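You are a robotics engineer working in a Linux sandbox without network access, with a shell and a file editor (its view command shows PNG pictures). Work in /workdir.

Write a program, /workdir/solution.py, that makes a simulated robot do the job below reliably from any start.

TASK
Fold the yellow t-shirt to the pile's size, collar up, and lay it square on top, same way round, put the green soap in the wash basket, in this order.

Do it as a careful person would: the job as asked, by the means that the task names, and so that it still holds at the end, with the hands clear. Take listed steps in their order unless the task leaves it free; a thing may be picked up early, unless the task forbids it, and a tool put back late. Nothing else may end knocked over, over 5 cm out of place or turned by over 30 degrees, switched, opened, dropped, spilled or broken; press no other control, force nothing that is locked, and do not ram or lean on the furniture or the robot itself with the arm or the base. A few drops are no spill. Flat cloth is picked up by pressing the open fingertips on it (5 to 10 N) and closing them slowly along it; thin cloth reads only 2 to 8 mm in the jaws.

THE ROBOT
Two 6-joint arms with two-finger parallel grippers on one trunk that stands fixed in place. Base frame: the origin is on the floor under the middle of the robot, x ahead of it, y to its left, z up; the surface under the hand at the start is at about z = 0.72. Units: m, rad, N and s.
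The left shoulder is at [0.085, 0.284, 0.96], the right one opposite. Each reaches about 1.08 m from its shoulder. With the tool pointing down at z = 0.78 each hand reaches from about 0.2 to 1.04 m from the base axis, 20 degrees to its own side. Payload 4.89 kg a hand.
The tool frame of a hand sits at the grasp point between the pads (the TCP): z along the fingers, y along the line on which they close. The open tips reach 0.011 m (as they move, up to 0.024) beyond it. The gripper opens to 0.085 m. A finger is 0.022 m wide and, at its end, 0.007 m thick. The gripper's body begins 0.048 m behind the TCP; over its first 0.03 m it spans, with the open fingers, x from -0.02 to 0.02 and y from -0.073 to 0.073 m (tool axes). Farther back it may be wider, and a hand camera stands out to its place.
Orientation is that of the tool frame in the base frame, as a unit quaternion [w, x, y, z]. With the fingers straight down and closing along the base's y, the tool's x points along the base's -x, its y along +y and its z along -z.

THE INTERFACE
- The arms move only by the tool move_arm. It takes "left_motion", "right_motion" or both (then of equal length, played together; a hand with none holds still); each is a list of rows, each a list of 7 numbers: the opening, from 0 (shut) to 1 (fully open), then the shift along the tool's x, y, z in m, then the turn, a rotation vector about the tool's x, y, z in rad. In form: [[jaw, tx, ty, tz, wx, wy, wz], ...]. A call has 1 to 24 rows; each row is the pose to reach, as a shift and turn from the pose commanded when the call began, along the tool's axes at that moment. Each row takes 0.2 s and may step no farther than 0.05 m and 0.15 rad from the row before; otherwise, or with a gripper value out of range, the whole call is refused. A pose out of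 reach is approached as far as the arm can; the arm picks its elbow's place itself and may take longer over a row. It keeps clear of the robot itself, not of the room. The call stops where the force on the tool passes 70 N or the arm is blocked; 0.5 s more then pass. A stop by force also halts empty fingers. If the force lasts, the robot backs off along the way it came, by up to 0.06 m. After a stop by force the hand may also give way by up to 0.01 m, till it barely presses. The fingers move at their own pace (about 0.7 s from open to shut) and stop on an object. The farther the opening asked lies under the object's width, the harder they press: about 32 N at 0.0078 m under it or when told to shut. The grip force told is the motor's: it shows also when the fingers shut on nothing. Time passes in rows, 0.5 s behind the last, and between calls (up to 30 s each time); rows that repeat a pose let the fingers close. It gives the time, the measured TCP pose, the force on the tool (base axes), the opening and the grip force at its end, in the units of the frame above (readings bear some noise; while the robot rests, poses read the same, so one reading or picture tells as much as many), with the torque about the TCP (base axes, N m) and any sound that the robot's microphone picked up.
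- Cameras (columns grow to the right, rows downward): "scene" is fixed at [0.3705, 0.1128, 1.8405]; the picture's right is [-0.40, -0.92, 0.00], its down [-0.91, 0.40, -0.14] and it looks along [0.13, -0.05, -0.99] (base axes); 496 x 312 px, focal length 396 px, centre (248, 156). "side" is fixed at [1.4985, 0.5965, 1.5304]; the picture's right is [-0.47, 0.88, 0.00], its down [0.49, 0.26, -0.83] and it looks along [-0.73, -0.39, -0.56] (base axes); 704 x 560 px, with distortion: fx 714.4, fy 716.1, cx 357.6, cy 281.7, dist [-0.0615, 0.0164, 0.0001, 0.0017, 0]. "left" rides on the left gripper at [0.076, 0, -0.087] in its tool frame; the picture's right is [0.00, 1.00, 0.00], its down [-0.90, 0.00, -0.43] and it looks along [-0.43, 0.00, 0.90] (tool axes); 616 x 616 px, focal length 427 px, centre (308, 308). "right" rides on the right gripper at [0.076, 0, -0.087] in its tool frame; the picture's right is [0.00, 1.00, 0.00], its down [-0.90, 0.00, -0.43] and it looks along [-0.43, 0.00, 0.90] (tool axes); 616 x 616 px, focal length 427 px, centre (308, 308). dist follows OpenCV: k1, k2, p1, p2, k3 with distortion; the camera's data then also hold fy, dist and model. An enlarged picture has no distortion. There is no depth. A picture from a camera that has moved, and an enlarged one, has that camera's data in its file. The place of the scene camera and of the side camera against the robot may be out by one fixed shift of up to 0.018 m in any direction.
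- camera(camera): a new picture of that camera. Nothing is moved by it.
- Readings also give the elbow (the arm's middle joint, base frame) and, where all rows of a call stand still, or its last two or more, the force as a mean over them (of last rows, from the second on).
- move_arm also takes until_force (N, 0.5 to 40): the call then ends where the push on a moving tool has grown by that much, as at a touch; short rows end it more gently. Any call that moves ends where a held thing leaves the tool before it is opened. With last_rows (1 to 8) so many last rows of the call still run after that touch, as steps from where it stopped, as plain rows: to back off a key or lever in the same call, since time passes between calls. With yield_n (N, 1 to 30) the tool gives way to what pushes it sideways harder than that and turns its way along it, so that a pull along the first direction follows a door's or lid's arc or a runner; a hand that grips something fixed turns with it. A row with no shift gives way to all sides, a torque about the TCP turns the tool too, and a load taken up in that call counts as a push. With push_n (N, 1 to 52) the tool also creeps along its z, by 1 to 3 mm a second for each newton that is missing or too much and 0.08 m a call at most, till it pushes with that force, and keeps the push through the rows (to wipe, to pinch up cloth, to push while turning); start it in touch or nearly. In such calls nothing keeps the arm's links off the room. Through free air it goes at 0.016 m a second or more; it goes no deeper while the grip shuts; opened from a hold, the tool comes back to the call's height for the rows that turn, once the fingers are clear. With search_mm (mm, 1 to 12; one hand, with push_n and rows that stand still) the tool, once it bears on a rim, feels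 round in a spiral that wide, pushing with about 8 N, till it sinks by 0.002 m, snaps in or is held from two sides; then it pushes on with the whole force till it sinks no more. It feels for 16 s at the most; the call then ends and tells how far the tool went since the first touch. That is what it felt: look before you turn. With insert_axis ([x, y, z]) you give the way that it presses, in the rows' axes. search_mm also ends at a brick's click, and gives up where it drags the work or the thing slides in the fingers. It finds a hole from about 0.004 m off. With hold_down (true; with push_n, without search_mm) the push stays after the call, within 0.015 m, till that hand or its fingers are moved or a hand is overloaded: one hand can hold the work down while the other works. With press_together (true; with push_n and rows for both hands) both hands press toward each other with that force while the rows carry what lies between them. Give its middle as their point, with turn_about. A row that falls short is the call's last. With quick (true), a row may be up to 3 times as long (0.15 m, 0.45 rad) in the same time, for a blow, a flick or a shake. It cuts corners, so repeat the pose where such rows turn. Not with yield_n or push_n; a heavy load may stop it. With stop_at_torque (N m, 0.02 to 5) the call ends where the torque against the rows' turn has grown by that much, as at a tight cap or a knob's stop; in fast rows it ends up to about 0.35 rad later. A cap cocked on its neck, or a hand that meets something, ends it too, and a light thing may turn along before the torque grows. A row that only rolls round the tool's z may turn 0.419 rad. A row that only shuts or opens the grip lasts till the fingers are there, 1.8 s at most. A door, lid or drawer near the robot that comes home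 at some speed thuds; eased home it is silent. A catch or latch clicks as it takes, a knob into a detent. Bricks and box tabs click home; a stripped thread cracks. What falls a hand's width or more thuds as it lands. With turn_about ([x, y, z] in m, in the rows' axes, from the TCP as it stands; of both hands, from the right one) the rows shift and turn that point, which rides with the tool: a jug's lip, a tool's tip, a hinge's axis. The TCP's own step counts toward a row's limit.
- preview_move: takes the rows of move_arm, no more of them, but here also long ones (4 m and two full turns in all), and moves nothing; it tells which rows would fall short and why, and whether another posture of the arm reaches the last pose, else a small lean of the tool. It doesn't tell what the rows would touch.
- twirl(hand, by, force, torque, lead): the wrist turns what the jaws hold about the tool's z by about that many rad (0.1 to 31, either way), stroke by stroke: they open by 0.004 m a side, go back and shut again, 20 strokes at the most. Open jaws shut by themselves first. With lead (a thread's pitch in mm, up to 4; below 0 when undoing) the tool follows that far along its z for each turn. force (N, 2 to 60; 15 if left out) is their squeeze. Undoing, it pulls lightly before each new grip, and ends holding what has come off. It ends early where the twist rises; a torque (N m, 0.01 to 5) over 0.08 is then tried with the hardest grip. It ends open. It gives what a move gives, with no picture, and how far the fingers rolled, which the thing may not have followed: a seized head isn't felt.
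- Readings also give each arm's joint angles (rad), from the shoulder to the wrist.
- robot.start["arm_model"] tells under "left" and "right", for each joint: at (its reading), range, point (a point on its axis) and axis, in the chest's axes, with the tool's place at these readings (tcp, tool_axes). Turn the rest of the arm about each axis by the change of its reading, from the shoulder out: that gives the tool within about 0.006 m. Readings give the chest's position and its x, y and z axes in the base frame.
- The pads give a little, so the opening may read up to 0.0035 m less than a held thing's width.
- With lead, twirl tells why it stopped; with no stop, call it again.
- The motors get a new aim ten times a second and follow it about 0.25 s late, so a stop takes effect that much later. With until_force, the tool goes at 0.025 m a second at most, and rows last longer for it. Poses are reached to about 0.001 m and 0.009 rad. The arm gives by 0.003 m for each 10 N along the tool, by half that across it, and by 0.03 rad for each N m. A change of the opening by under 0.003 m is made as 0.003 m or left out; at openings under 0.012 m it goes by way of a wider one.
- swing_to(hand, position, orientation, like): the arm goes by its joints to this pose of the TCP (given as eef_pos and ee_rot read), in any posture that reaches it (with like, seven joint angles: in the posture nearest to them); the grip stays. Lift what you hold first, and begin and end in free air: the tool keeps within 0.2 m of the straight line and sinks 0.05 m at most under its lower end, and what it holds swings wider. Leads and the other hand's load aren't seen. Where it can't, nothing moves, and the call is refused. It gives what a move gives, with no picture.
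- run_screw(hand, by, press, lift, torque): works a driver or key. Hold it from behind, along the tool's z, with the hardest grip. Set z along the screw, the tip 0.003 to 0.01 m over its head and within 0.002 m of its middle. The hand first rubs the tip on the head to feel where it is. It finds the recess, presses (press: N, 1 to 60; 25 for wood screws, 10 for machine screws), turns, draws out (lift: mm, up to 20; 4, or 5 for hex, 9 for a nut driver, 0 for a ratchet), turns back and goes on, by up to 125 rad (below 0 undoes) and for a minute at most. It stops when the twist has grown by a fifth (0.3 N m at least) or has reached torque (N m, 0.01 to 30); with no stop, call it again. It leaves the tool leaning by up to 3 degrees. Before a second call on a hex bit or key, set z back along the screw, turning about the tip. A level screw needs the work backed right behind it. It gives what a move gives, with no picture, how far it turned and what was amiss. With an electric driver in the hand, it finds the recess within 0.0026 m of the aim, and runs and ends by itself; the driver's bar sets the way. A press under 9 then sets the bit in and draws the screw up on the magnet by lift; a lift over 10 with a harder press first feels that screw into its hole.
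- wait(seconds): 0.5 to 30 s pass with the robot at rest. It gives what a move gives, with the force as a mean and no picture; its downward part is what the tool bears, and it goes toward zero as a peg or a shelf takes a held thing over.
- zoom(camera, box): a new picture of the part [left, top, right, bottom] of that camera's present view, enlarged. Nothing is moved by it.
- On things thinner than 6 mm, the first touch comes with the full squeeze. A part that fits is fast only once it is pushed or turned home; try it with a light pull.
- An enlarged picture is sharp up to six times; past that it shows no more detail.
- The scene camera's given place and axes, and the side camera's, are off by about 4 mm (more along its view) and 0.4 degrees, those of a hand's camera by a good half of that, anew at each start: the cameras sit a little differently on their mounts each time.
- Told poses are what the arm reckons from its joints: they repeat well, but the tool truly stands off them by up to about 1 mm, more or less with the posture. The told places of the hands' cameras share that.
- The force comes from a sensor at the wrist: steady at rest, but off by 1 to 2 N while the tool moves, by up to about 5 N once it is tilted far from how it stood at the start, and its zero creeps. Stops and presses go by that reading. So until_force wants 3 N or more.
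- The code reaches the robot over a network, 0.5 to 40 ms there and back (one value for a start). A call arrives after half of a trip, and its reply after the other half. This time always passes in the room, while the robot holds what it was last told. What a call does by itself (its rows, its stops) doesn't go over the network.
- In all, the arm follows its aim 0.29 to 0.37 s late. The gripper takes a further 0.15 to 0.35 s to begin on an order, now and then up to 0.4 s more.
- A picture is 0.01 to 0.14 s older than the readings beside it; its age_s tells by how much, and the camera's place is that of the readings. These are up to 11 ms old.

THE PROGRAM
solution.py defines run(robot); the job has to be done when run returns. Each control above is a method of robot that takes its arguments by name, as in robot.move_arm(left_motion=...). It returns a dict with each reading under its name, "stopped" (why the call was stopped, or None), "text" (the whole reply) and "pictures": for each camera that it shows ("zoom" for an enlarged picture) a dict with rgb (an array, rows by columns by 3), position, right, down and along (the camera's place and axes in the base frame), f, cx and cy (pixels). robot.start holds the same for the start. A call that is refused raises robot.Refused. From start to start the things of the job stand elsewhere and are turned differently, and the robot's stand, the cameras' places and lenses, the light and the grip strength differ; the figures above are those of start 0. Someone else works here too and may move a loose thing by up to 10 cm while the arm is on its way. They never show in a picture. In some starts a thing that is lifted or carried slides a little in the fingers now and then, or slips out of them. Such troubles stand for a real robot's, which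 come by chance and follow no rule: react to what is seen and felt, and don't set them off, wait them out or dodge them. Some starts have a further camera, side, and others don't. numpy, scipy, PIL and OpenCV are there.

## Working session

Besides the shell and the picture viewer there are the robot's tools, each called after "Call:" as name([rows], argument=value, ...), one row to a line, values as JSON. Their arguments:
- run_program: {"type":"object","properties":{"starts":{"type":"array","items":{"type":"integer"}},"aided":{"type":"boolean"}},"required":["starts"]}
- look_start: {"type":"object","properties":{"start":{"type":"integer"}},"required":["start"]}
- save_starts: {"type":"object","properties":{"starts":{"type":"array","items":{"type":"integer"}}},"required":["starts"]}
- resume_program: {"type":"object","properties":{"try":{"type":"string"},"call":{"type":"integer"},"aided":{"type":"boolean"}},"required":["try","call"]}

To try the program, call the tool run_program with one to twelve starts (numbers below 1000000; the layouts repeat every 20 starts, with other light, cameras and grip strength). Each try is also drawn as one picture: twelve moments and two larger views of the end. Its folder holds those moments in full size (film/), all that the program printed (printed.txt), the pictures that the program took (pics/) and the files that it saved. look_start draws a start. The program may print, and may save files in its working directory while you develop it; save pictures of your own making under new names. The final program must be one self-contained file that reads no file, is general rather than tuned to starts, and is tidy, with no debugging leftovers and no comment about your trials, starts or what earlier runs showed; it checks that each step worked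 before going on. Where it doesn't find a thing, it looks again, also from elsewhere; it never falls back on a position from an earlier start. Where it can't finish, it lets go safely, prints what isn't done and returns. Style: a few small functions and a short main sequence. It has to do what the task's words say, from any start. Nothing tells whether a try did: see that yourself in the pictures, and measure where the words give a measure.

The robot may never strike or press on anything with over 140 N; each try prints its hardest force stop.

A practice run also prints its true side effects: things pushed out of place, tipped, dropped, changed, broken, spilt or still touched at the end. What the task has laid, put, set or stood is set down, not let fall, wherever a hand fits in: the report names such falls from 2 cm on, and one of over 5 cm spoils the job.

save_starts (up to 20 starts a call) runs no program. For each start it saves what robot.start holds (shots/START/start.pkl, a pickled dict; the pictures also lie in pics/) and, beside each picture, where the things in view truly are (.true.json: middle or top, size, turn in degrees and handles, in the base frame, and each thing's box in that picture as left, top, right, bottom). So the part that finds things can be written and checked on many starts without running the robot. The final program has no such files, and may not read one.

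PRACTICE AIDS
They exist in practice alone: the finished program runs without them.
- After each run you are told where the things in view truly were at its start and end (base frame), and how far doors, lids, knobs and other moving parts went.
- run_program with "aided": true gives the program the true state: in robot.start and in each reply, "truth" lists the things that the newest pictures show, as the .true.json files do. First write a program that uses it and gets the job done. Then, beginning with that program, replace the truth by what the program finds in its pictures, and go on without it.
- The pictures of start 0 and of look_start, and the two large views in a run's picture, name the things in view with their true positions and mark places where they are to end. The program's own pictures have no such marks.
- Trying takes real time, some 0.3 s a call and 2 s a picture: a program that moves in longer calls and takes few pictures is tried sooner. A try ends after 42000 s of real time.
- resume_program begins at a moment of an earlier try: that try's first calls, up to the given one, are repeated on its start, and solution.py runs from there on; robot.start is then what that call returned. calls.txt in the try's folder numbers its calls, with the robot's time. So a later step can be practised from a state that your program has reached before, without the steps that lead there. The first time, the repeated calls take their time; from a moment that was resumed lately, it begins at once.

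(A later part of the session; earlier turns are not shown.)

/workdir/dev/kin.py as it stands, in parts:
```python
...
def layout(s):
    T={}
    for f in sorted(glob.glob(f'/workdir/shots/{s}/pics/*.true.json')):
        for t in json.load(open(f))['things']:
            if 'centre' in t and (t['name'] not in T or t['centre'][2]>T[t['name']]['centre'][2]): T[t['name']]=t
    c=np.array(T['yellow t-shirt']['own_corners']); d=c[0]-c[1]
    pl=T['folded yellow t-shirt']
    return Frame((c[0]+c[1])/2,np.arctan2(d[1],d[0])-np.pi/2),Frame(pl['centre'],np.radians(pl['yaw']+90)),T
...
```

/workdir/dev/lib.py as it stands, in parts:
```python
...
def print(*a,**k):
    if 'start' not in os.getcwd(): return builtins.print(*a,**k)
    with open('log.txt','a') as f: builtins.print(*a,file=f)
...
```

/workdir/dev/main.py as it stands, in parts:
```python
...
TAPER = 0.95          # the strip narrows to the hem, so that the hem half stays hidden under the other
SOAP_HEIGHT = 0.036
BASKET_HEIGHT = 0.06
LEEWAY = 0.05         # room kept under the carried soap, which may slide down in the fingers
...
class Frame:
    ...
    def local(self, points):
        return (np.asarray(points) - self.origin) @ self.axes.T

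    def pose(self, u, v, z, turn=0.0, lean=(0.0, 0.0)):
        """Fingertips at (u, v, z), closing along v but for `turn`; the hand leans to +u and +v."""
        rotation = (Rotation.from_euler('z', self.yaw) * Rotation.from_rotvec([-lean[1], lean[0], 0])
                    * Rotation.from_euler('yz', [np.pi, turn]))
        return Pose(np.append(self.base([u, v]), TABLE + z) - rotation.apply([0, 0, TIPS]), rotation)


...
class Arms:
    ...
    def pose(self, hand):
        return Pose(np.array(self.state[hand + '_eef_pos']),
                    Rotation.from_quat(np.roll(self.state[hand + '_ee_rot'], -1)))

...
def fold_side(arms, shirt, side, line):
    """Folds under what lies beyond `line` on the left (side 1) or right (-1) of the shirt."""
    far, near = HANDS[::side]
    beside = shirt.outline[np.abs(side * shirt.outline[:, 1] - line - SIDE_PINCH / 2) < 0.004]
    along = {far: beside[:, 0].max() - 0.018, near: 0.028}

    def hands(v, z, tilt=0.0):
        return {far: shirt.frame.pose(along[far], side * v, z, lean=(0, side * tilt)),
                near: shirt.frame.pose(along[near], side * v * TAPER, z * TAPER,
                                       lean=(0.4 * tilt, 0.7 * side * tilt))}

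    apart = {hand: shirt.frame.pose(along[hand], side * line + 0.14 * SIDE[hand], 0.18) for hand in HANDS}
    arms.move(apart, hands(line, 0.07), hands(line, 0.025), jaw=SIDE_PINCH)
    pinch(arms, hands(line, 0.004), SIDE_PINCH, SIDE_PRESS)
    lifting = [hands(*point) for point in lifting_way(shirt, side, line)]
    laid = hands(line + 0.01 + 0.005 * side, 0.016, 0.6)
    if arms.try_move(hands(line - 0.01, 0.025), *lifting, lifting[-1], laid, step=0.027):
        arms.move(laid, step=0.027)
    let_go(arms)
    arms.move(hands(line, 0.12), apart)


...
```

```bash
cd /workdir; cat dev/meas.py; python dev/meas.py 018; grep . runs/018_*/printed.txt; for d in runs/018_*; do echo -n "$d "; awk '{printf "%s", substr($4,1,1)}' $d/calls.txt; echo; done
```

```text
# usage: meas.py PREFIX : rectified picture of the stack in the true pile frame, with its edges
import sys,glob,cv2,json,pickle,numpy as np,os
sys.path.insert(0,'/workdir/dev'); import kin
g={}; exec(open('/workdir/dev/main.py').read(),g)
def load(f):
    p=json.load(open(f[:-3]+'json')); p['rgb']=cv2.imread(f)[:,:,::-1].copy(); return p
ims=[]; K=1400; W=420
for d in sorted(glob.glob(f'/workdir/runs/{sys.argv[1]}_start*'),key=lambda d:int(d.split('start')[1])):
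    n=int(d.split('start')[1]); F,G,T=kin.layout(n%20); t=T['folded yellow t-shirt']; P=g['Frame'](t['centre'][:2],np.radians(t['yaw']+90))
    fs=[f for f in sorted(glob.glob(d+'/pics/*.png')) if not os.path.basename(f).startswith('000')]; num=[int(os.path.basename(f)[:3]) for f in fs]
    # the stack picture: the first right picture after a long gap that follows a right picture of the pile
    k=next(i for i in range(4,len(fs)) if 'right' in fs[i] and 'right' in fs[i-1] and num[i]-num[i-1]>14)
    out=[]
    for f,h in((fs[k-1],0.03),(fs[k],0.055)):
        p=load(f); o=min(g['patches'](p,'yellow',h,(0.028,0.12)),key=lambda x:np.linalg.norm(g['middle'](x[0])-P.origin))[0]; out.append(P.local(o))
    a,b=out; box=g['fit_shirt'](b,0.0); fb=g['fit_box'](b)
    mm=lambda x:np.round(np.array(x)*1000).astype(int).tolist()
    print(n,'pile seen u',mm([a[:,0].min(),a[:,0].max()]),'v',mm([a[:,1].min(),a[:,1].max()]),'| stack u',mm([b[:,0].min(),b[:,0].max()]),'v',mm([b[:,1].min(),b[:,1].max()]),'size',mm([fb.length,fb.width]),'yaw %.1f'%np.degrees(box.frame.yaw),
      'spans',[mm(g['span'](b,u)) for u in(-0.095,0,0.07)],'fill %.2f pile %.2f'%tuple(cv2.contourArea(x.astype(np.float32))/np.prod(cv2.minAreaRect(x.astype(np.float32))[1]) for x in(b,a)),'over',mm((np.abs(b).max(0)-[0.1145,0.0945]).max()))
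    yy,xx=np.mgrid[:W,:W]; uv=np.stack([(W/2-yy)/K,(W/2-xx)/K],-1).reshape(-1,2); X=np.c_[P.base(uv),np.full(len(uv),0.72+0.055)]-p['position']
    z=X@p['along']; mx=(p['cx']+p['f']*(X@p['right'])/z-.5).reshape(W,W).astype(np.float32); my=(p['cy']+p['f']*(X@p['down'])/z-.5).reshape(W,W).astype(np.float32)
    im=cv2.remap(p['rgb'][:,:,::-1].copy(),mx,my,cv2.INTER_CUBIC)
    for m,c in((0,(255,255,255)),(0.015,(0,0,255))):
        cv2.rectangle(im,(int(W/2-K*(0.0945+m)),int(W/2-K*(0.1145+m))),(int(W/2+K*(0.0945+m)),int(W/2+K*(0.1145+m))),c,1)
    cv2.putText(im,str(n),(3,16),0,0.6,(0,0,255),2); ims.append(im)
while len(ims)%4: ims.append(np.zeros((W,W,3),np.uint8))
cv2.imwrite('/workdir/dev/v.png',np.vstack([np.hstack(ims[i:i+4]) for i in range(0,len(ims),4)]))
9001 pile seen u [-112, 111] v [-94, 93] | stack u [-115, 112] v [-102, 88] size [225, 191] yaw -1.8 spans [[-83, 81], [-91, 85], [-102, 88]] fill 0.87 pile 0.90 over 8
9003 pile seen u [-115, 110] v [-96, 92] | stack u [-119, 108] v [-92, 93] size [227, 184] yaw 0.7 spans [[-81, 80], [-91, 89], [-90, 93]] fill 0.89 pile 0.90 over 5
9005 pile seen u [-107, 113] v [-93, 90] | stack u [-108, 116] v [-106, 86] size [223, 191] yaw -4.0 spans [[-80, 81], [-88, 82], [-106, 85]] fill 0.86 pile 0.90 over 12
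9007 pile seen u [-109, 115] v [-96, 92] | stack u [-115, 114] v [-96, 102] size [227, 197] yaw 2.8 spans [[-83, 83], [-91, 91], [-96, 102]] fill 0.85 pile 0.90 over 7
9008 pile seen u [-109, 114] v [-94, 92] | stack u [-113, 116] v [-95, 103] size [229, 198] yaw 1.6 spans [[-86, 84], [-89, 91], [-94, 100]] fill 0.86 pile 0.90 over 9
9010 pile seen u [-115, 108] v [-90, 97] | stack u [-125, 110] v [-90, 115] size [235, 206] yaw 3.8 spans [[-81, 93], [-86, 109], [-90, 114]] fill 0.86 pile 0.90 over 20
9011 pile seen u [-108, 115] v [-98, 89] | stack u [-112, 118] v [-101, 86] size [230, 187] yaw -0.7 spans [[-92, 83], [-96, 85], [-101, 85]] fill 0.90 pile 0.90 over 6
9013 pile seen u [-110, 112] v [-94, 91] | stack u [-115, 116] v [-90, 97] size [229, 187] yaw 3.0 spans [[-87, 80], [-88, 93], [-90, 97]] fill 0.89 pile 0.90 over 3
9014 pile seen u [-105, 116] v [-93, 92] | stack u [-107, 124] v [-90, 110] size [225, 201] yaw 4.7 spans [[-83, 85], [-84, 95], [-90, 110]] fill 0.85 pile 0.90 over 16
9016 pile seen u [-114, 107] v [-94, 90] | stack u [-118, 109] v [-102, 86] size [226, 188] yaw 0.3 spans [[-91, 76], [-100, 82], [-101, 85]] fill 0.89 pile 0.91 over 7
9018 pile seen u [-113, 110] v [-97, 89] | stack u [-117, 110] v [-101, 89] size [227, 190] yaw 0.2 spans [[-90, 77], [-97, 83], [-101, 88]] fill 0.88 pile 0.90 over 7
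9020 pile seen u [-109, 114] v [-91, 94] | stack u [-112, 115] v [-86, 108] size [227, 194] yaw 1.4 spans [[-77, 95], [-83, 98], [-86, 108]] fill 0.87 pile 0.90 over 14
runs/018_start9001 pmcpmcmmmpmcpmcpmcmmmmmmmmmpmcmmmmmmmmmpmcpmcmppppppmmmmmmmmmmpmcpmcpmcpmcpmcmmcmmmmmmpmcpmcpmmcmmmwmmpmcpmcpmmcmmmmmmmmpmcpmcm
runs/018_start9003 pmcmmmpmcpmcmmmmmmmmmpmcmmmmmmmmmpmcpmcmppppppmmmmmmmmmmpmcpmcpmcmmcmmmwmmpmcpmcpmcmmcmmmwmmpmcppmcpmcmmcmmmmmmpmcpmcpmmcmmmmmmmmpmcpmcm
runs/018_start9005 pmcpmcmmmpmcpmcpmcmmmmmmmmmpmcmmmmmmmmmpmcpmcmppppppmmmmmmmmmmpmcpmcpmcpmcppmcmmcmmmmmmpmcpmcpmmcmmmmmmmmpmcpmcm
runs/018_start9007 pmcpmcmmmpmcpmcpmcmmmmmmmmmpmcmmmmmmmmmpmcpmcmppppppppppmmmmmmmmmmpmcpmcpmcpmcmmcmpmcpmcpmcmmcmmmmmmpmcpmcpmmcmmmmmmmmpmcpmcm
runs/018_start9008 pmcmmmpmcpmcpmcpmcmmmmmmmmmpmcmmmmmmmmmpmcpmcmppppppmmmmmmmmmmpmcpmcpmcpmcmmcmmmmmmpmcpmcpmmcmmmmmmmmpmcpmcm
runs/018_start9010 pmcmmmpmcpmcmmmmmmmmmpmcmmmmmmmmmpmcpmcmppppmmmwmmmmmmmmpmcpmcpmcpmcpmcmmcmmmmmmpmcpmcpmmcmmmmmmmmpmcpmcm
runs/018_start9011 pmcmmmpmcpmcmmmmmmmmmpmcmmmmmmmmmpmcpmcmpppppmmmmmmmmmmpmcpmcpmcpmcpmcmmcmmmmmmpmcpmcpmmcmmmmmmmmpmcpmcm
runs/018_start9013 pmcpmcmmmpmcpmcpmcmmmmmmmmmpmcmmmmmmmmmpmcpmcmpppppmmmmmmmmmmpmcpmcpmcpmcpmcmmcmmmmmmpmcpmcpmmcmmmmmmmmpmcpmcm
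runs/018_start9014 pmcpmcmmmpmcpmcmmmmmmmmmpmcmmmmmmmmmpmcpmcmppppmmmmmmmmmmpmcpmcpmcpmcpmcmmcmmmmmmmpmcpmcpmmcmmmmmmmmpmcpmcm
runs/018_start9016 pmcmmmpmcpmcpmcmmmmmmmmmpmcmmmmmmmmmpmcpmcmppppmmmmmmmmmmpmcpmcpmcpmcpmcmmcmmmmmmmpmcpmcpmmcmmmmmmmmpmcpmcm
runs/018_start9018 pmcmmmpmcpmcmmmmmmmmmpmcmmmmmmmmmpmcpmcmppppmmmmmmmmmmpmcpmcpmcmmcmmmmmmpmcpmcpmmcmmmmmmmmpmcpmcm
runs/018_start9020 pmcpmcmmmpmcpmcmmmmmmmmmpmcmmmmmmmmmpmcpmcmppppppmmmmmmmmmmpmcpmcpmcpmcpmcmmcmmmmmmpmcpmcpmmcmmmmmmmmpmcpmcm
```

View /workdir/dev/v.png

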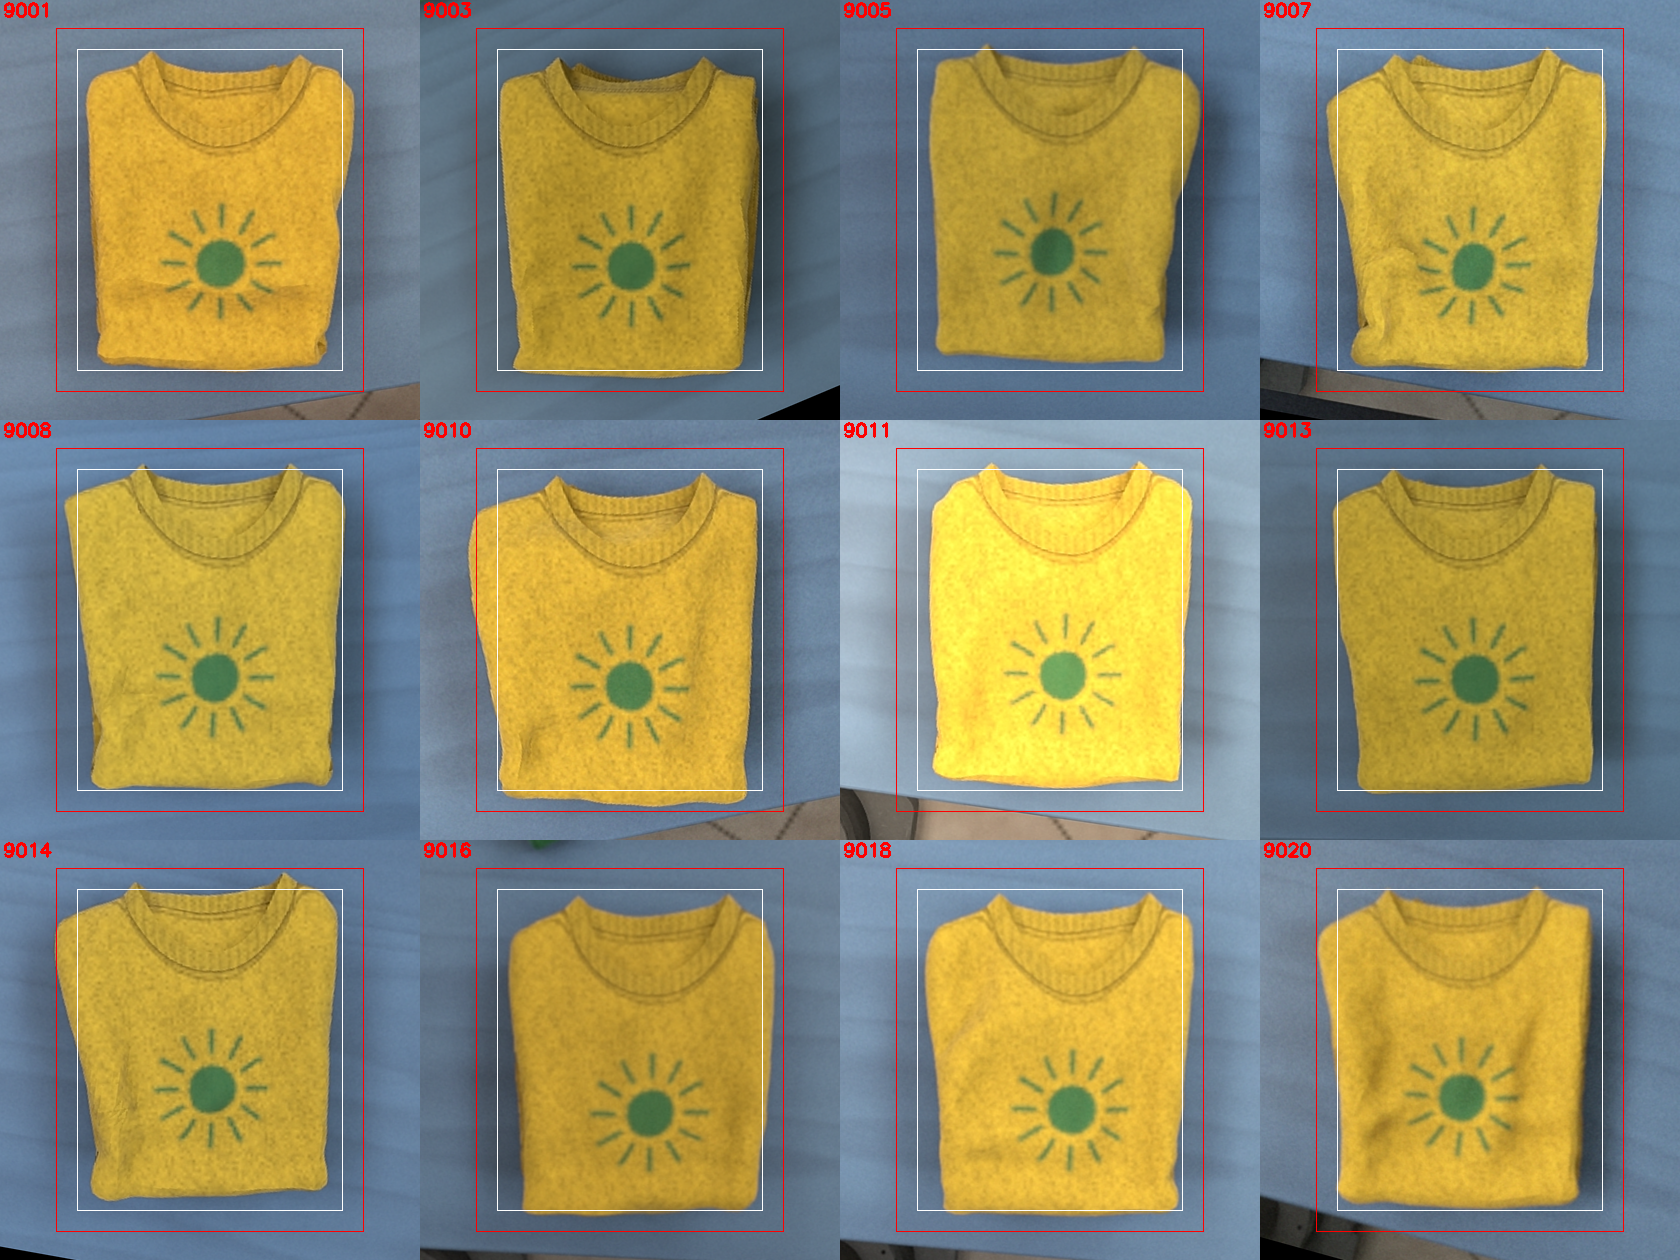

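```bash
cd /workdir; cat dev/strip.py; python dev/strip.py 018; ls runs/018_start9014 runs/018_start9014/film runs/018_start9014/pics; cat dev/hang.py
```

```text
# usage: strip.py PREFIX.. : rectified strip after both side folds and its spans
import sys,glob,cv2,json,numpy as np,os
g={}; exec(open('/workdir/dev/main.py').read(),g)
def load(f):
    p=json.load(open(f[:-3]+'json')); p['rgb']=cv2.imread(f)[:,:,::-1].copy(); return p
mm=lambda x:np.round(np.array(x)*1000).astype(int).tolist()
ims=[]; K=900; W=280; H=460
for pre in sys.argv[1:]:
  for d in sorted(glob.glob(f'/workdir/runs/{pre}_start*'),key=lambda d:int(d.split('start')[1])):
    n=int(d.split('start')[1])
    fs=[f for f in sorted(glob.glob(d+'/pics/*.png')) if not os.path.basename(f).startswith('000') and 'zoom' not in f]; num=[int(os.path.basename(f)[:3]) for f in fs]
    k=next(i for i in range(4,len(fs)) if 'right' in fs[i] and 'right' in fs[i-1] and num[i]-num[i-1]>14)
    while 'left' not in fs[k]: k-=1
    p=load(fs[k]); o=max(g['patches'](p,'yellow',0.006,(0.06,0.25)),key=lambda x:len(x[0]))[0]; F,P=g['fit_shirt'](o)
    print(n,'len',mm(P[:,0].max()),[mm(g['span'](P,u)) for u in (0.02,0.06,0.12,0.22,0.3,0.38)])
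    yy,xx=np.mgrid[:H,:W]; uv=np.stack([0.22+(H/2-yy)/K,(W/2-xx)/K],-1).reshape(-1,2); X=np.c_[F.base(uv),np.full(len(uv),0.726)]-p['position']
    z=X@p['along']; mx=(p['cx']+p['f']*(X@p['right'])/z-.5).reshape(H,W).astype(np.float32); my=(p['cy']+p['f']*(X@p['down'])/z-.5).reshape(H,W).astype(np.float32)
    im=cv2.remap(p['rgb'][:,:,::-1].copy(),mx,my,cv2.INTER_CUBIC)
    for v in(-0.09,0.09): cv2.line(im,(int(W/2+K*v),0),(int(W/2+K*v),H),(255,255,255),1)
    cv2.putText(im,str(n),(3,16),0,0.6,(0,0,255),2); ims.append(im)
while len(ims)%6: ims.append(np.zeros((H,W,3),np.uint8))
cv2.imwrite('/workdir/dev/v.png',np.vstack([np.hstack(ims[i:i+6]) for i in range(0,len(ims),6)]))
9001 len 439 [[-84, 86], [-83, 84], [-82, 82], [-83, 82], [-82, 82], [-79, 87]]
9003 len 437 [[-83, 84], [-83, 82], [-81, 81], [-80, 81], [-81, 81], [-84, 81]]
9005 len 435 [[-85, 109], [-81, 89], [-83, 81], [-79, 80], [-81, 82], [-86, 86]]
9007 len 440 [[-88, 85], [-84, 84], [-83, 83], [-85, 85], [-86, 85], [-89, 90]]
9008 len 435 [[-87, 87], [-84, 83], [-83, 84], [-84, 84], [-85, 85], [-89, 88]]
9010 len 439 [[-89, 88], [-88, 89], [-89, 89], [-90, 88], [-89, 89], [-91, 94]]
9011 len 436 [[-90, 86], [-89, 87], [-87, 87], [-88, 88], [-88, 86], [-90, 89]]
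9013 len 434 [[-84, 80], [-83, 81], [-81, 81], [-82, 83], [-84, 84], [-90, 88]]
9014 len 436 [[-88, 84], [-85, 84], [-83, 84], [-84, 84], [-85, 84], [-87, 87]]
9016 len 439 [[-87, 85], [-84, 83], [-83, 83], [-83, 83], [-86, 81], [-86, 88]]
9018 len 439 [[-86, 88], [-87, 86], [-86, 86], [-85, 85], [-84, 84], [-85, 86]]
9020 len 438 [[-90, 87], [-88, 85], [-86, 86], [-85, 86], [-87, 86], [-89, 87]]
runs/018_start9014:
calls.txt
film
film.png
pics
printed.txt
solution.py

runs/018_start9014/film:
00_0s.png
01_15s.png
02_29s.png
03_48s.png
04_64s.png
05_77s.png
06_93s.png
07_106s.png
08_119s.png
09_142s.png
10_160s.png
11_175s.png

runs/018_start9014/pics:
000_left.json
000_left.png
000_right.json
000_right.png
000_scene.json
000_scene.png
000_side.json
000_side.png
003_right.json
003_right.png
006_right.json
006_right.png
013_right.json
013_right.png
017_left.json
017_left.png
033_left.json
033_left.png
049_left.json
049_left.png
052_right.json
052_right.png
075_right.json
075_right.png
078_left.json
078_left.png
081_left.json
081_left.png
085_right.json
085_right.png
088_right.json
088_right.png
092_right.json
092_right.png
104_left.json
104_left.png
108_left.json
108_left.png
112_left.json
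112_left.png
126_left.json
126_left.png
129_left.json
129_left.png
import sys,glob,re,ast,itertools
for pre in sys.argv[1:]:
  for d in sorted(glob.glob(f'/workdir/runs/{pre}_start*'),key=lambda d:int(d.split('start')[1])):
    L=list(itertools.islice(open(d+'/log.txt'),200)); 
    try: i=next(k for k,l in enumerate(L) if l.startswith('## strip outline'))
    except StopIteration: continue
    out=[]
    for l in L[i:]:
        o=re.findall(r'o=([\d.]+)',l)
        if l.startswith('##') and 'own' in l:
            own=ast.literal_eval(re.search(r'own (\[\[.*?\]\])',l)[1]); ol=ast.literal_eval(re.search(r'outline (\[\[.*?\]\])',l)[1]); tag=l.split()[1]
            if tag=='strip': out.append('strip hem %d'%(own[0][1]-own[1][1]))
            elif tag=='hang': out.append('hang %s %s'%(own[0][:2],own[1][:2]))
            elif tag=='end': out.append('END hem %d,%d v %d..%d'%(own[0][1],own[1][1],min(p[1] for p in ol),max(p[1] for p in ol))); break
        elif l.startswith('m grip<pinch') and 'push_n' not in l or l.startswith('m carry'): out.append('/'.join(o)+('!' if 'STOP' in l else ''))
    print(d.split('start')[1],' '.join(out).replace(', ',','))
```

View /workdir/runs/018_start9010/film.png

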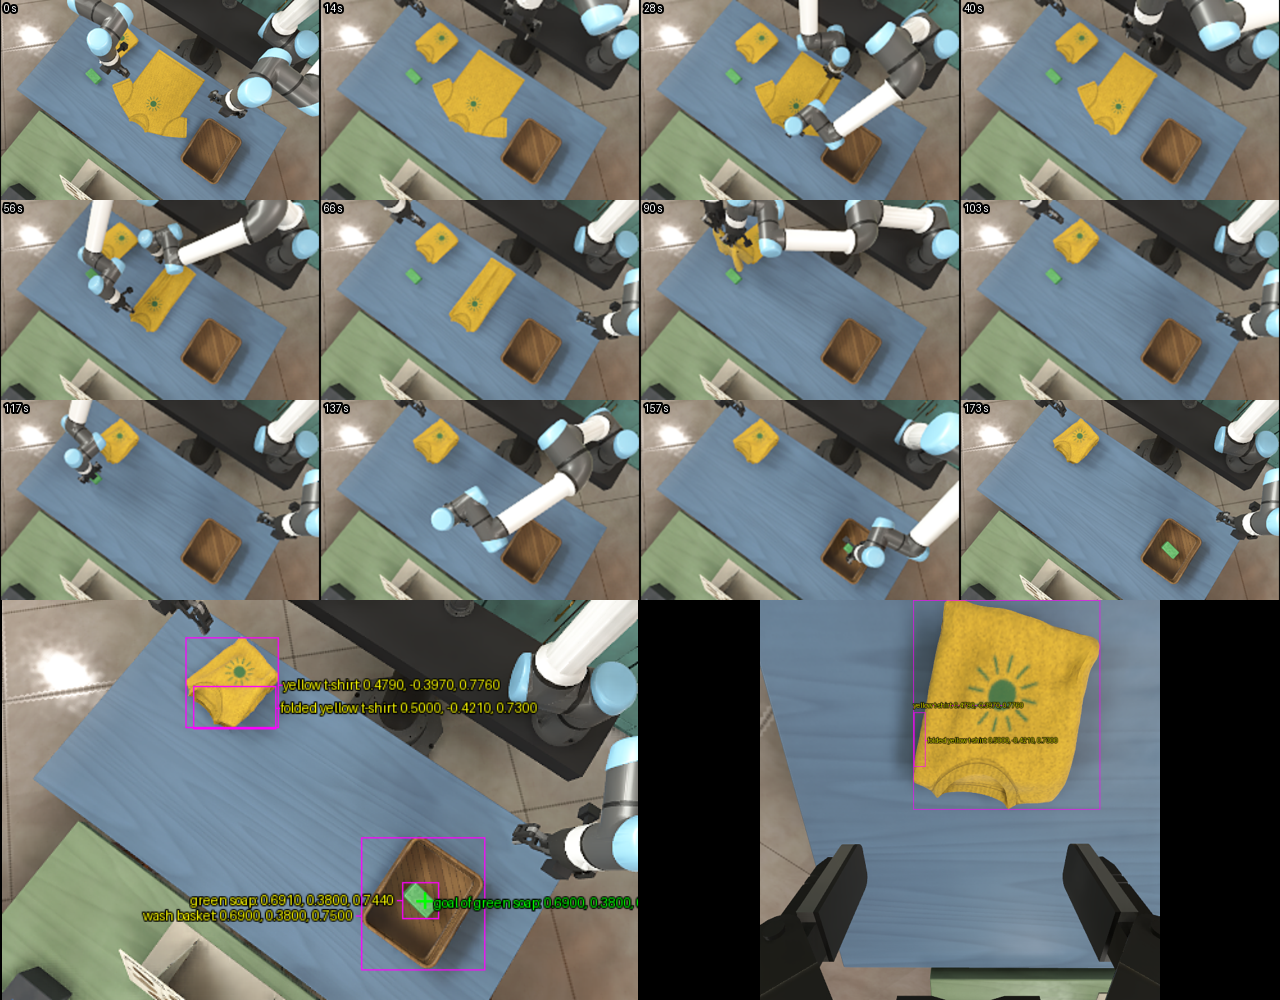

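```bash
cd /workdir; cat > dev/stat2.py <<'E'
# usage: stat2.py PREFIX.. : shoulders against the collar, in the strip and on the pile
import sys,glob,cv2,json,numpy as np,os
sys.path.insert(0,'/workdir/dev'); import kin
g={}; exec(open('/workdir/dev/main.py').read(),g)
def load(f):
    p=json.load(open(f[:-3]+'json')); p['rgb']=cv2.imread(f)[:,:,::-1].copy(); return p
def tips(P):
    out=[]
    for s in(1,-1):
        Q=P[(s*P[:,1]>0.025)&(s*P[:,1]<0.078)]; out.append(Q[Q[:,0]>Q[:,0].max()-0.0015].mean(0))
    return np.array(out)
def stick(P):
    best=None
    for y in np.radians(np.arange(-8,8.1,0.5)):
        Q=g['Frame'](yaw=y).local(P); us=np.linspace(Q[:,0].min()+0.012,Q[:,0].max()-0.03,25); S=np.array([g['span'](Q,u) for u in us])
        a=np.ptp(Q,axis=0).prod()
        if best is None or a<best[0]: best=(a,max(np.median(S[:,0])-Q[:,1].min(),Q[:,1].max()-np.median(S[:,1])))
    return best[1]
R=[]
print('start  | strip: collar Lsh Rsh Lmid Rmid Lhem Rhem | stack: collar collar-yaw Lsh Rsh (from collar) Lfold Rfold print | stick over | pile: fold mid sh stick')
for pre in sys.argv[1:]:
  for d in sorted(glob.glob(f'/workdir/runs/{pre}_start*'),key=lambda d:int(d.split('start')[1])):
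    n=int(d.split('start')[1]); F,G,T=kin.layout(n%20); t=T['folded yellow t-shirt']; PF=g['Frame'](t['centre'][:2],np.radians(t['yaw']+90))
    if n==8027: continue
    fs=[f for f in sorted(glob.glob(d+'/pics/*.png')) if not os.path.basename(f).startswith('000') and 'zoom' not in f]; num=[int(os.path.basename(f)[:3]) for f in fs]
    k=next(i for i in range(4,len(fs)) if 'right' in fs[i] and 'right' in fs[i-1] and num[i]-num[i-1]>14)
    a,b=[PF.local(min(g['patches'](load(f),'yellow',h,(0.028,0.12)),key=lambda x:np.linalg.norm(g['middle'](x[0])-PF.origin))[0]) for f,h in((fs[k-1],0.03),(fs[k],0.055))]
    while 'left' not in fs[k]: k-=1
    o=max(g['patches'](load(fs[k]),'yellow',0.006,(0.06,0.25)),key=lambda x:len(x[0]))[0]; S,P=g['fit_shirt'](o)
    c=tips(P).mean(0); sh=g['span'](P,c[0]-0.04); mid=g['span'](P,0.21); hem=g['span'](P,0.02)
    tb=tips(b); cb=tb.mean(0); shb=g['span'](b,cb[0]-0.04); fo=g['span'](b,-0.09)
    row=[c[1],sh[1]-c[1],c[1]-sh[0],mid[1],-mid[0],hem[1],-hem[0],cb[1],np.degrees(np.arctan2(tb[1,0]-tb[0,0],tb[0,1]-tb[1,1]))/1000,shb[1]-cb[1],cb[1]-shb[0],fo[1],-fo[0],stick(b),(np.abs(b).max(0)-[0.1145,0.0945]).max(),np.ptp(g['span'](a,-0.09)),np.ptp(g['span'](a,0)),np.ptp(g['span'](a,0.07)),stick(a)]
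    R.append(row); print(n,' '.join('%4.0f'%(1000*x)+(' |' if i in(6,12,14) else '') for i,x in enumerate(row)))
R=np.array(R)*1000
for nm,v in(('mean',R.mean(0)),('std ',R.std(0))): print(nm,' '.join('%4.0f'%x+(' |' if i in(6,12,14) else '') for i,x in enumerate(v)))
E
python dev/stat2.py 016 017 018
```

```text
start  | strip: collar Lsh Rsh Lmid Rmid Lhem Rhem | stack: collar collar-yaw Lsh Rsh (from collar) Lfold Rfold print | stick over | pile: fold mid sh stick
7000    4   84   86   81   81   83   85 |   -1    3   96   96   80   85 |   13    3 |  172  181  186    4
7001   -2   88   85   84   85   89   91 |    3    1   96   93   86   80 |    5    5 |  170  179  184    5
7007   -4   93   87   90   89   91   94 |  -11    0  102   92   84   92 |    8    9 |  174  182  187    5
7008   -1   87   86   84   84  110   89 |  -14    0   98   91   74   87 |   11   10 |  170  179  184    4
7009   -2   91   87   87   88   86   89 |    5   -0   96   95   90   86 |    7    7 |  172  180  186    4
7012   -3   93   85   88   87   86   91 |    2    1  103   95   89   86 |    8   13 |  172  182  187    4
7013   -2   85   77   81   82   85   87 |   -7   -2   97   91   78   84 |    9    4 |  170  179  184    4
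7015   -4   93   88   86   85   85   90 |  -15   -2  113   87   85   83 |   16    7 |  170  179  184    4
7016   -6   94   80   83   82   80   85 |  -15   -1  111   85   83   83 |   10    5 |  168  177  182    4
7017    2   86   88   83   84  108   84 |   -9   -0   92   95   80   86 |    6    9 |  169  178  183    4
7019    2   88   86   82   85   86   82 |    4    2   95   96   79   87 |    5    5 |  170  180  185    4
7036   -6   92   82   85   85   86   87 |  -11    2  109   91   82   84 |   10    8 |  170  179  185    4
8002   -4   94   83   86   87   88   88 |    5    3   95  100   87   85 |    9    7 |  173  182  187    4
8003    1   81   85   84   85   90   94 |    5    2   86   94   83   81 |    4    7 |  171  179  185    5
8004   -3   86   86   86   84   90   96 |   -9   -3  104   94   85   80 |    9    9 |  170  178  183    5
8005   -5   92   83   88   87   90   95 |   -3    1   88   95   81   92 |    4    6 |  171  180  185    4
8006    4   86   88   86   89   88   91 |    3   -1   95   95   85   85 |    4    6 |  172  180  185    4
8010   -4   95   86   85   86   85   86 |   -8    2  108   95   84   93 |    9    9 |  173  182  187    4
8011   -6   98   85   88   89   86   90 |   -7   -2  117   96  101   75 |   11   18 |  173  182  187    5
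8014   -0   89   86   84   87   86   89 |    6    1   96  110   81   84 |   16   10 |  173  182  186    4
8018   -1   87   86   85   84   89   92 |    2    0   97   96   86   82 |    7    6 |  172  181  186    3
8033   -2   87   85   85   85   90   93 |    6    4   99   93   88   83 |    8   11 |  173  182  187    4
8040   -1   92   87   90   90   90   92 |   -5    2  108   89   88   91 |    7   14 |  175  182  187    4
9001   -0   86   78   82   83   86   84 |  -11   -2   99   91   80   83 |    7    8 |  173  181  186    4
9003   -2   83   84   82   80   84   83 |   -1    1   93   89   81   82 |    5    5 |  173  182  187    5
9005    0   86   87   81   80  109   85 |   -7   -1   92   99   81   80 |   17   12 |  168  177  182    5
9007   -2   91   86   84   84   85   88 |   -5    3  106   91   83   83 |   10    7 |  172  181  187    5
9008   -4   92   85   84   85   87   87 |   -4    0  106   91   84   86 |   12    9 |  170  179  185    5
9010   -0   94   89   88   90   88   89 |    0    1  114   91   92   81 |   10   20 |  173  181  187    4
9011   -3   93   86   89   88   86   90 |  -11    1   95   90   83   93 |    6    6 |  170  180  186    5
9013   -4   92   86   83   82   80   84 |    2    2   95   92   79   87 |    5    3 |  171  179  184    4
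9014   -6   90   83   84   84   84   88 |   -0    4  110   90   84   83 |   12   16 |  167  178  184    5
9016   -1   90   86   83   83   85   87 |  -16    1  102   85   77   91 |    4    7 |  170  179  184    4
9018   -6   92   79   85   85   88   86 |  -18    0  105   84   77   88 |    7    7 |  171  180  185    4
9020   -2   89   88   85   85   87   90 |    6    1  102   92   94   77 |   11   14 |  170  180  184    4
mean   -2   90   85   85   85   88   89 |   -4    1  101   93   84   85 |    9    9 |  171  180  185    4
std     3    4    3    2    3    7    3 |    7    2    8    5    5    4 |    3    4 |    2    1    1    0
```

View /workdir/dev/v.png

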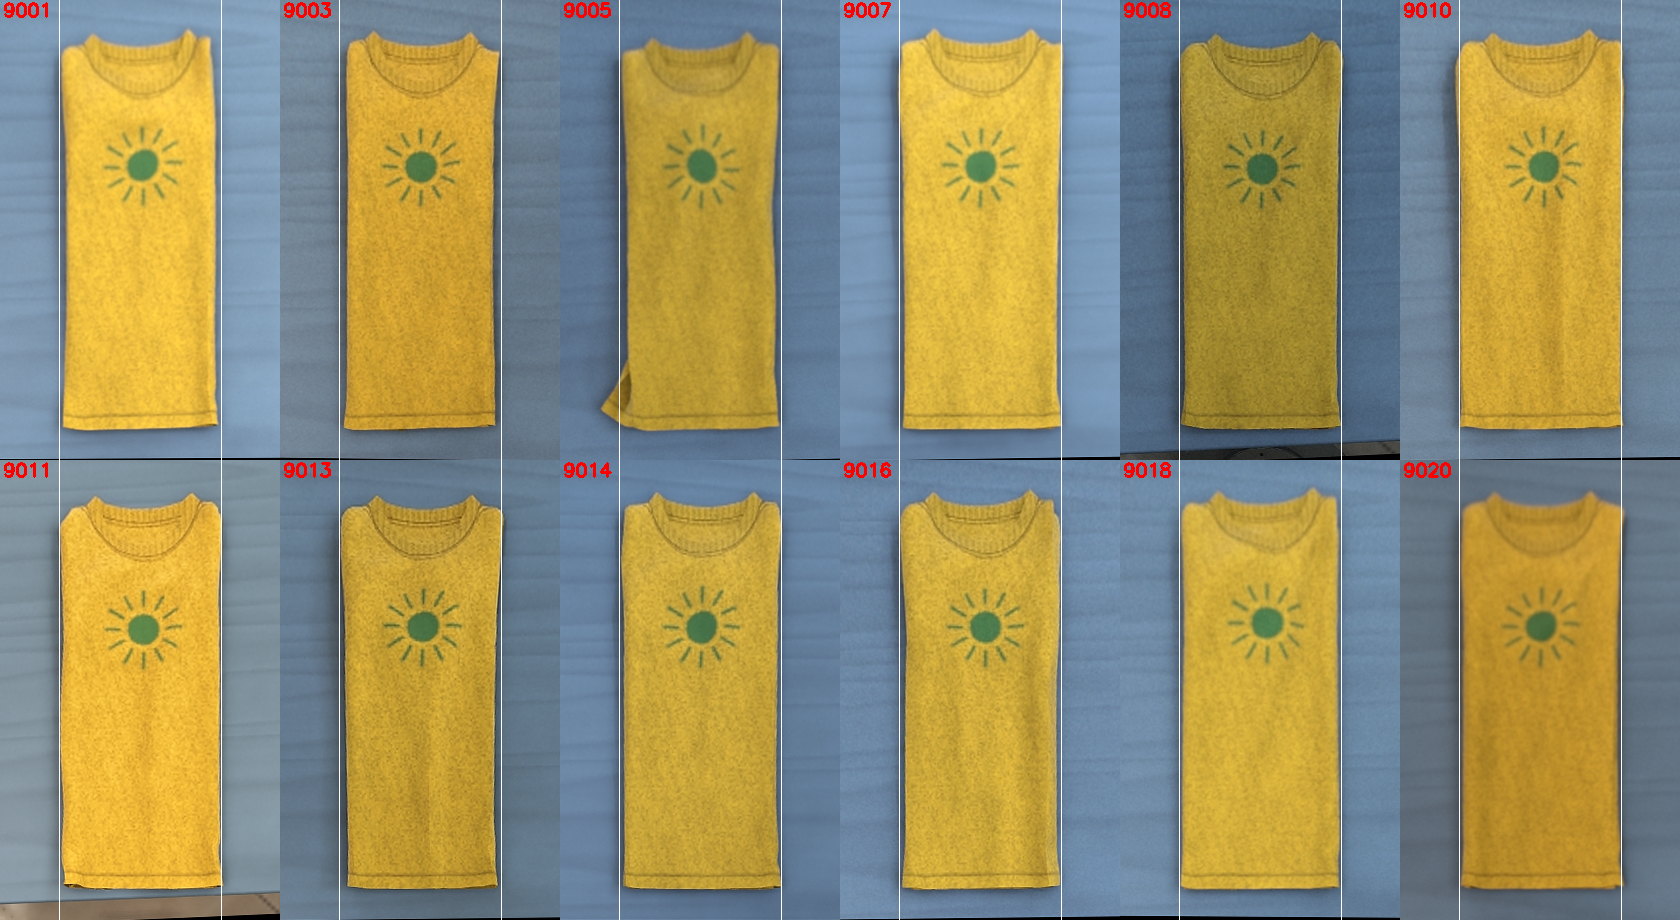

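```bash
cd /workdir; cat > dev/stat3.py <<'E'
import sys,glob,cv2,json,numpy as np,os
sys.path.insert(0,'/workdir/dev'); import kin
g={}; exec(open('/workdir/dev/main.py').read(),g)
def load(f):
    p=json.load(open(f[:-3]+'json')); p['rgb']=cv2.imread(f)[:,:,::-1].copy(); return p
def tips(P):
    out=[]
    for s in(1,-1):
        Q=P[(s*P[:,1]>0.025)&(s*P[:,1]<0.07)]; out.append(Q[Q[:,0]>Q[:,0].max()-0.0015].mean(0))
    return np.array(out)
R=[]
for pre in sys.argv[1:]:
  for d in sorted(glob.glob(f'/workdir/runs/{pre}_start*'),key=lambda d:int(d.split('start')[1])):
    n=int(d.split('start')[1]); F,G,T=kin.layout(n%20); t=T['folded yellow t-shirt']; PF=g['Frame'](t['centre'][:2],np.radians(t['yaw']+90))
    if n==8027: continue
    fs=[f for f in sorted(glob.glob(d+'/pics/*.png')) if not os.path.basename(f).startswith('000') and 'zoom' not in f]; num=[int(os.path.basename(f)[:3]) for f in fs]
    k=next(i for i in range(4,len(fs)) if 'right' in fs[i] and 'right' in fs[i-1] and num[i]-num[i-1]>14)
    b=PF.local(min(g['patches'](load(fs[k]),'yellow',0.055,(0.028,0.12)),key=lambda x:np.linalg.norm(g['middle'](x[0])-PF.origin))[0])
    L=[i for i in range(k) if 'left' in fs[i]]; idx=[i for i in L if i==L[-1] or num[i+1]-num[i]>10]
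    O=[max(g['patches'](load(fs[i]),'yellow',0.006,(0.06,0.25)),key=lambda x:len(x[0]))[0] for i in idx]
    S,P0=g['fit_shirt'](O[0]); row=[]
    for o in O[1:3]:
        P=S.local(o); c=tips(P).mean(0); row+=[c[1],g['span'](P,c[0]-0.04)[1],g['span'](P,0.3)[1],g['span'](P,0.21)[1],g['span'](P,0.06)[1]]
    row+=[-g['span'](P,u)[0] for u in(c[0]-0.04,0.3,0.21,0.06)]
    cb=tips(b).mean(0); shb=g['span'](b,cb[0]-0.04); row+=[shb[1]-cb[1],cb[1]-shb[0]]
    R.append(row); print(n,len(O),' '.join('%4.0f'%(1000*x)+(' |' if i in(4,9,13) else '') for i,x in enumerate(row)))
R=np.array(R)*1000
for nm,v in(('mean  ',R.mean(0)),('std   ',R.std(0)),('corr L',[100*np.corrcoef(R[:,i],R[:,-2])[0,1] for i in range(R.shape[1])]),('corr R',[100*np.corrcoef(R[:,i],R[:,-1])[0,1] for i in range(R.shape[1])])): print(nm,' '.join('%4.0f'%x+(' |' if i in(4,9,13) else '') for i,x in enumerate(v)))
E
echo "        after left: collar sh .3 .21 .06 | after right: collar Lsh .3 .21 .06 | Rsh .3 .21 .06 | stack L R"; python dev/stat3.py 016 017 018
```

```text
        after left: collar sh .3 .21 .06 | after right: collar Lsh .3 .21 .06 | Rsh .3 .21 .06 | stack L R
7000 3   21  126  121  119  118 |   13   97   92   94   98 |   72   69   68   65 |   96   96
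7001 3   22  123  120  119  118 |   10   99   98  100  103 |   75   70   70   71 |   96   93
7007 3   21  130  123  123  118 |    9  102  102  105  107 |   77   74   74   76 |  102   92
7008 3   11  126  120  117  118 |    9   97   97   98  114 |   76   72   71   74 |   98   91
7009 3   21  126  122  120  117 |   12  102  100  100   99 |   75   74   75   73 |   96   95
7012 3   21  130  125  124  120 |   13  106  102  103  100 |   72   72   72   73 |  103   95
7013 3   20  123  121  120  119 |   11   97   94   95  100 |   65   67   68   70 |   97   91
7015 3   22  129  124  122  117 |   16  108  103  102   97 |   72   68   70   75 |  113   88
7016 3   20  122  118  116  114 |    9  103   97   96   94 |   72   70   69   70 |  111   86
7017 3    8  123  118  117  120 |   17  102   99   98  106 |   70   68   68   66 |   92   95
7019 3   21  124  118  115  113 |    9   98   93   92   95 |   77   76   75   71 |   95   96
7036 3   19  126  122  122  119 |   11  102  102  102  101 |   72   69   68   69 |  109   91
8002 3   15  126  124  122  123 |   15  110  106  102  100 |   67   69   71   74 |   95  100
8003 3   22  122  119  119  117 |    9   90   93   96  101 |   75   72   73   75 |   86   94
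8004 3   16  123  121  121  118 |   10   96   99  102  106 |   76   69   68   71 |  104   94
8005 3   20  127  123  121  116 |   11  103  102  104  106 |   72   71   71   79 |   88   95
8006 3   21  120  116  113  112 |   14  101   99   99  105 |   73   76   76   73 |   95   95
8010 3   22  129  123  122  122 |   12  107  103  102  102 |   74   71   69   67 |  108   95
8011 3   10  126  122  122  119 |   10  107  104  102   99 |   75   74   74   75 |  117   96
8014 3   20  122  117  115  113 |    9   98   97   97  103 |   77   75   75   71 |   96  110
8018 3   20  124  120  119  116 |   12   99   96   97   99 |   75   71   72   77 |   97   96
8033 3   19  124  119  119  115 |   11   99   97   98  101 |   74   71   72   76 |   99   93
8040 3   21  126  121  119  117 |    9  102  102  105  109 |   77   75   75   74 |  108   89
9001 3   21  129  123  122  122 |   13   99   96   96   99 |   66   69   68   68 |   99   91
9003 3   21  126  123  122  120 |   13   96   93   92   89 |   71   68   69   75 |   93   89
9005 3   20  121  115  114  115 |   10   97   94   95  107 |   76   68   66   64 |   92   99
9007 3   21  122  115  115  115 |    7   99   97   97   99 |   79   74   72   69 |  106   91
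9008 3   20  119  114  112  107 |   10  102   99  100   99 |   74   70   69   69 |  106   91
9010 3   21  121  118  116  113 |    9  104  100  101  103 |   79   78   77   74 |  114   91
9011 3   21  119  116  115  116 |    7  101  100  104  107 |   78   74   72   69 |   95   90
9013 3   21  120  113  114  111 |    7   99   96   95   94 |   78   72   70   69 |   95   92
9014 3   21  121  116  115  112 |   13  103  102  101   99 |   70   67   67   70 |  110   90
9016 3   22  121  118  115  115 |   15  105   99  100  102 |   70   69   65   65 |  101   85
9018 3   21  125  121  121  118 |    8  100   97   98   99 |   71   70   72   74 |  104   85
9020 3   20  119  115  113  110 |   12  100   99   98   97 |   76   73   73   78 |  102   92
mean     20  124  120  118  116 |   11  101   99   99  101 |   74   71   71   72 |  101   93
std       3    3    3    3    3 |    2    4    3    3    5 |    3    3    3    4 |    7    5
corr L   -4   14   12   11   -7 |   -8   56   50   39  -13 |    9   11    5    2 |  100  -37
corr R  -18    3    1   -2    4 |    5  -11   -2  -12   15 |   16   22   28    0 |  -37  100
```

```bash
cd /workdir; python - <<'E'
s=open('dev/main.py').read()
old="SOAP_HEIGHT = 0.036\n"
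s=s.replace(old,"ROLL_OUT = 0.005      # the left shoulder, folded first, relaxes this much more than the right\n"+old,1)
old='''    along = {far: beside[:, 0].max() - 0.018, near: 0.028}
'''
assert old in s
s=s.replace(old,old+"    inward = ROLL_OUT if side > 0 else 0.0\n")
old="far: shirt.frame.pose(along[far], side * v, z, lean"
assert old in s
s=s.replace(old,"far: shirt.frame.pose(along[far], side * (v - inward), z, lean")
open('dev/main.py','w').write(s)
E
diff dev/main_018.py dev/main.py; awk 'length>110' dev/main.py; SRC=dev/main.py python dev/fake2.py 0 7 8 14 16 2>&1 | grep -v w3 | tail; cp dev/main.py solution.py; cp dev/main.py dev/main_019.py
```

```text
30a31
> ROLL_OUT = 0.005      # the left shoulder, folded first, relaxes this much more than the right
373a375
>     inward = ROLL_OUT if side > 0 else 0.0
376c378
<         return {far: shirt.frame.pose(along[far], side * v, z, lean=(0, side * tilt)),
---
>         return {far: shirt.frame.pose(along[far], side * (v - inward), z, lean=(0, side * tilt)),
layout 0
  t=133 calls 66 soap [0.59 0.43 0.74]
layout 7
  t=135 calls 68 soap [0.54 0.33 0.74]
layout 8
  t=139 calls 67 soap [0.54 0.38 0.74]
layout 14
  t=136 calls 68 soap [0.59 0.48 0.74]
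layout 16
  t=134 calls 67 soap [0.69 0.38 0.74]
```

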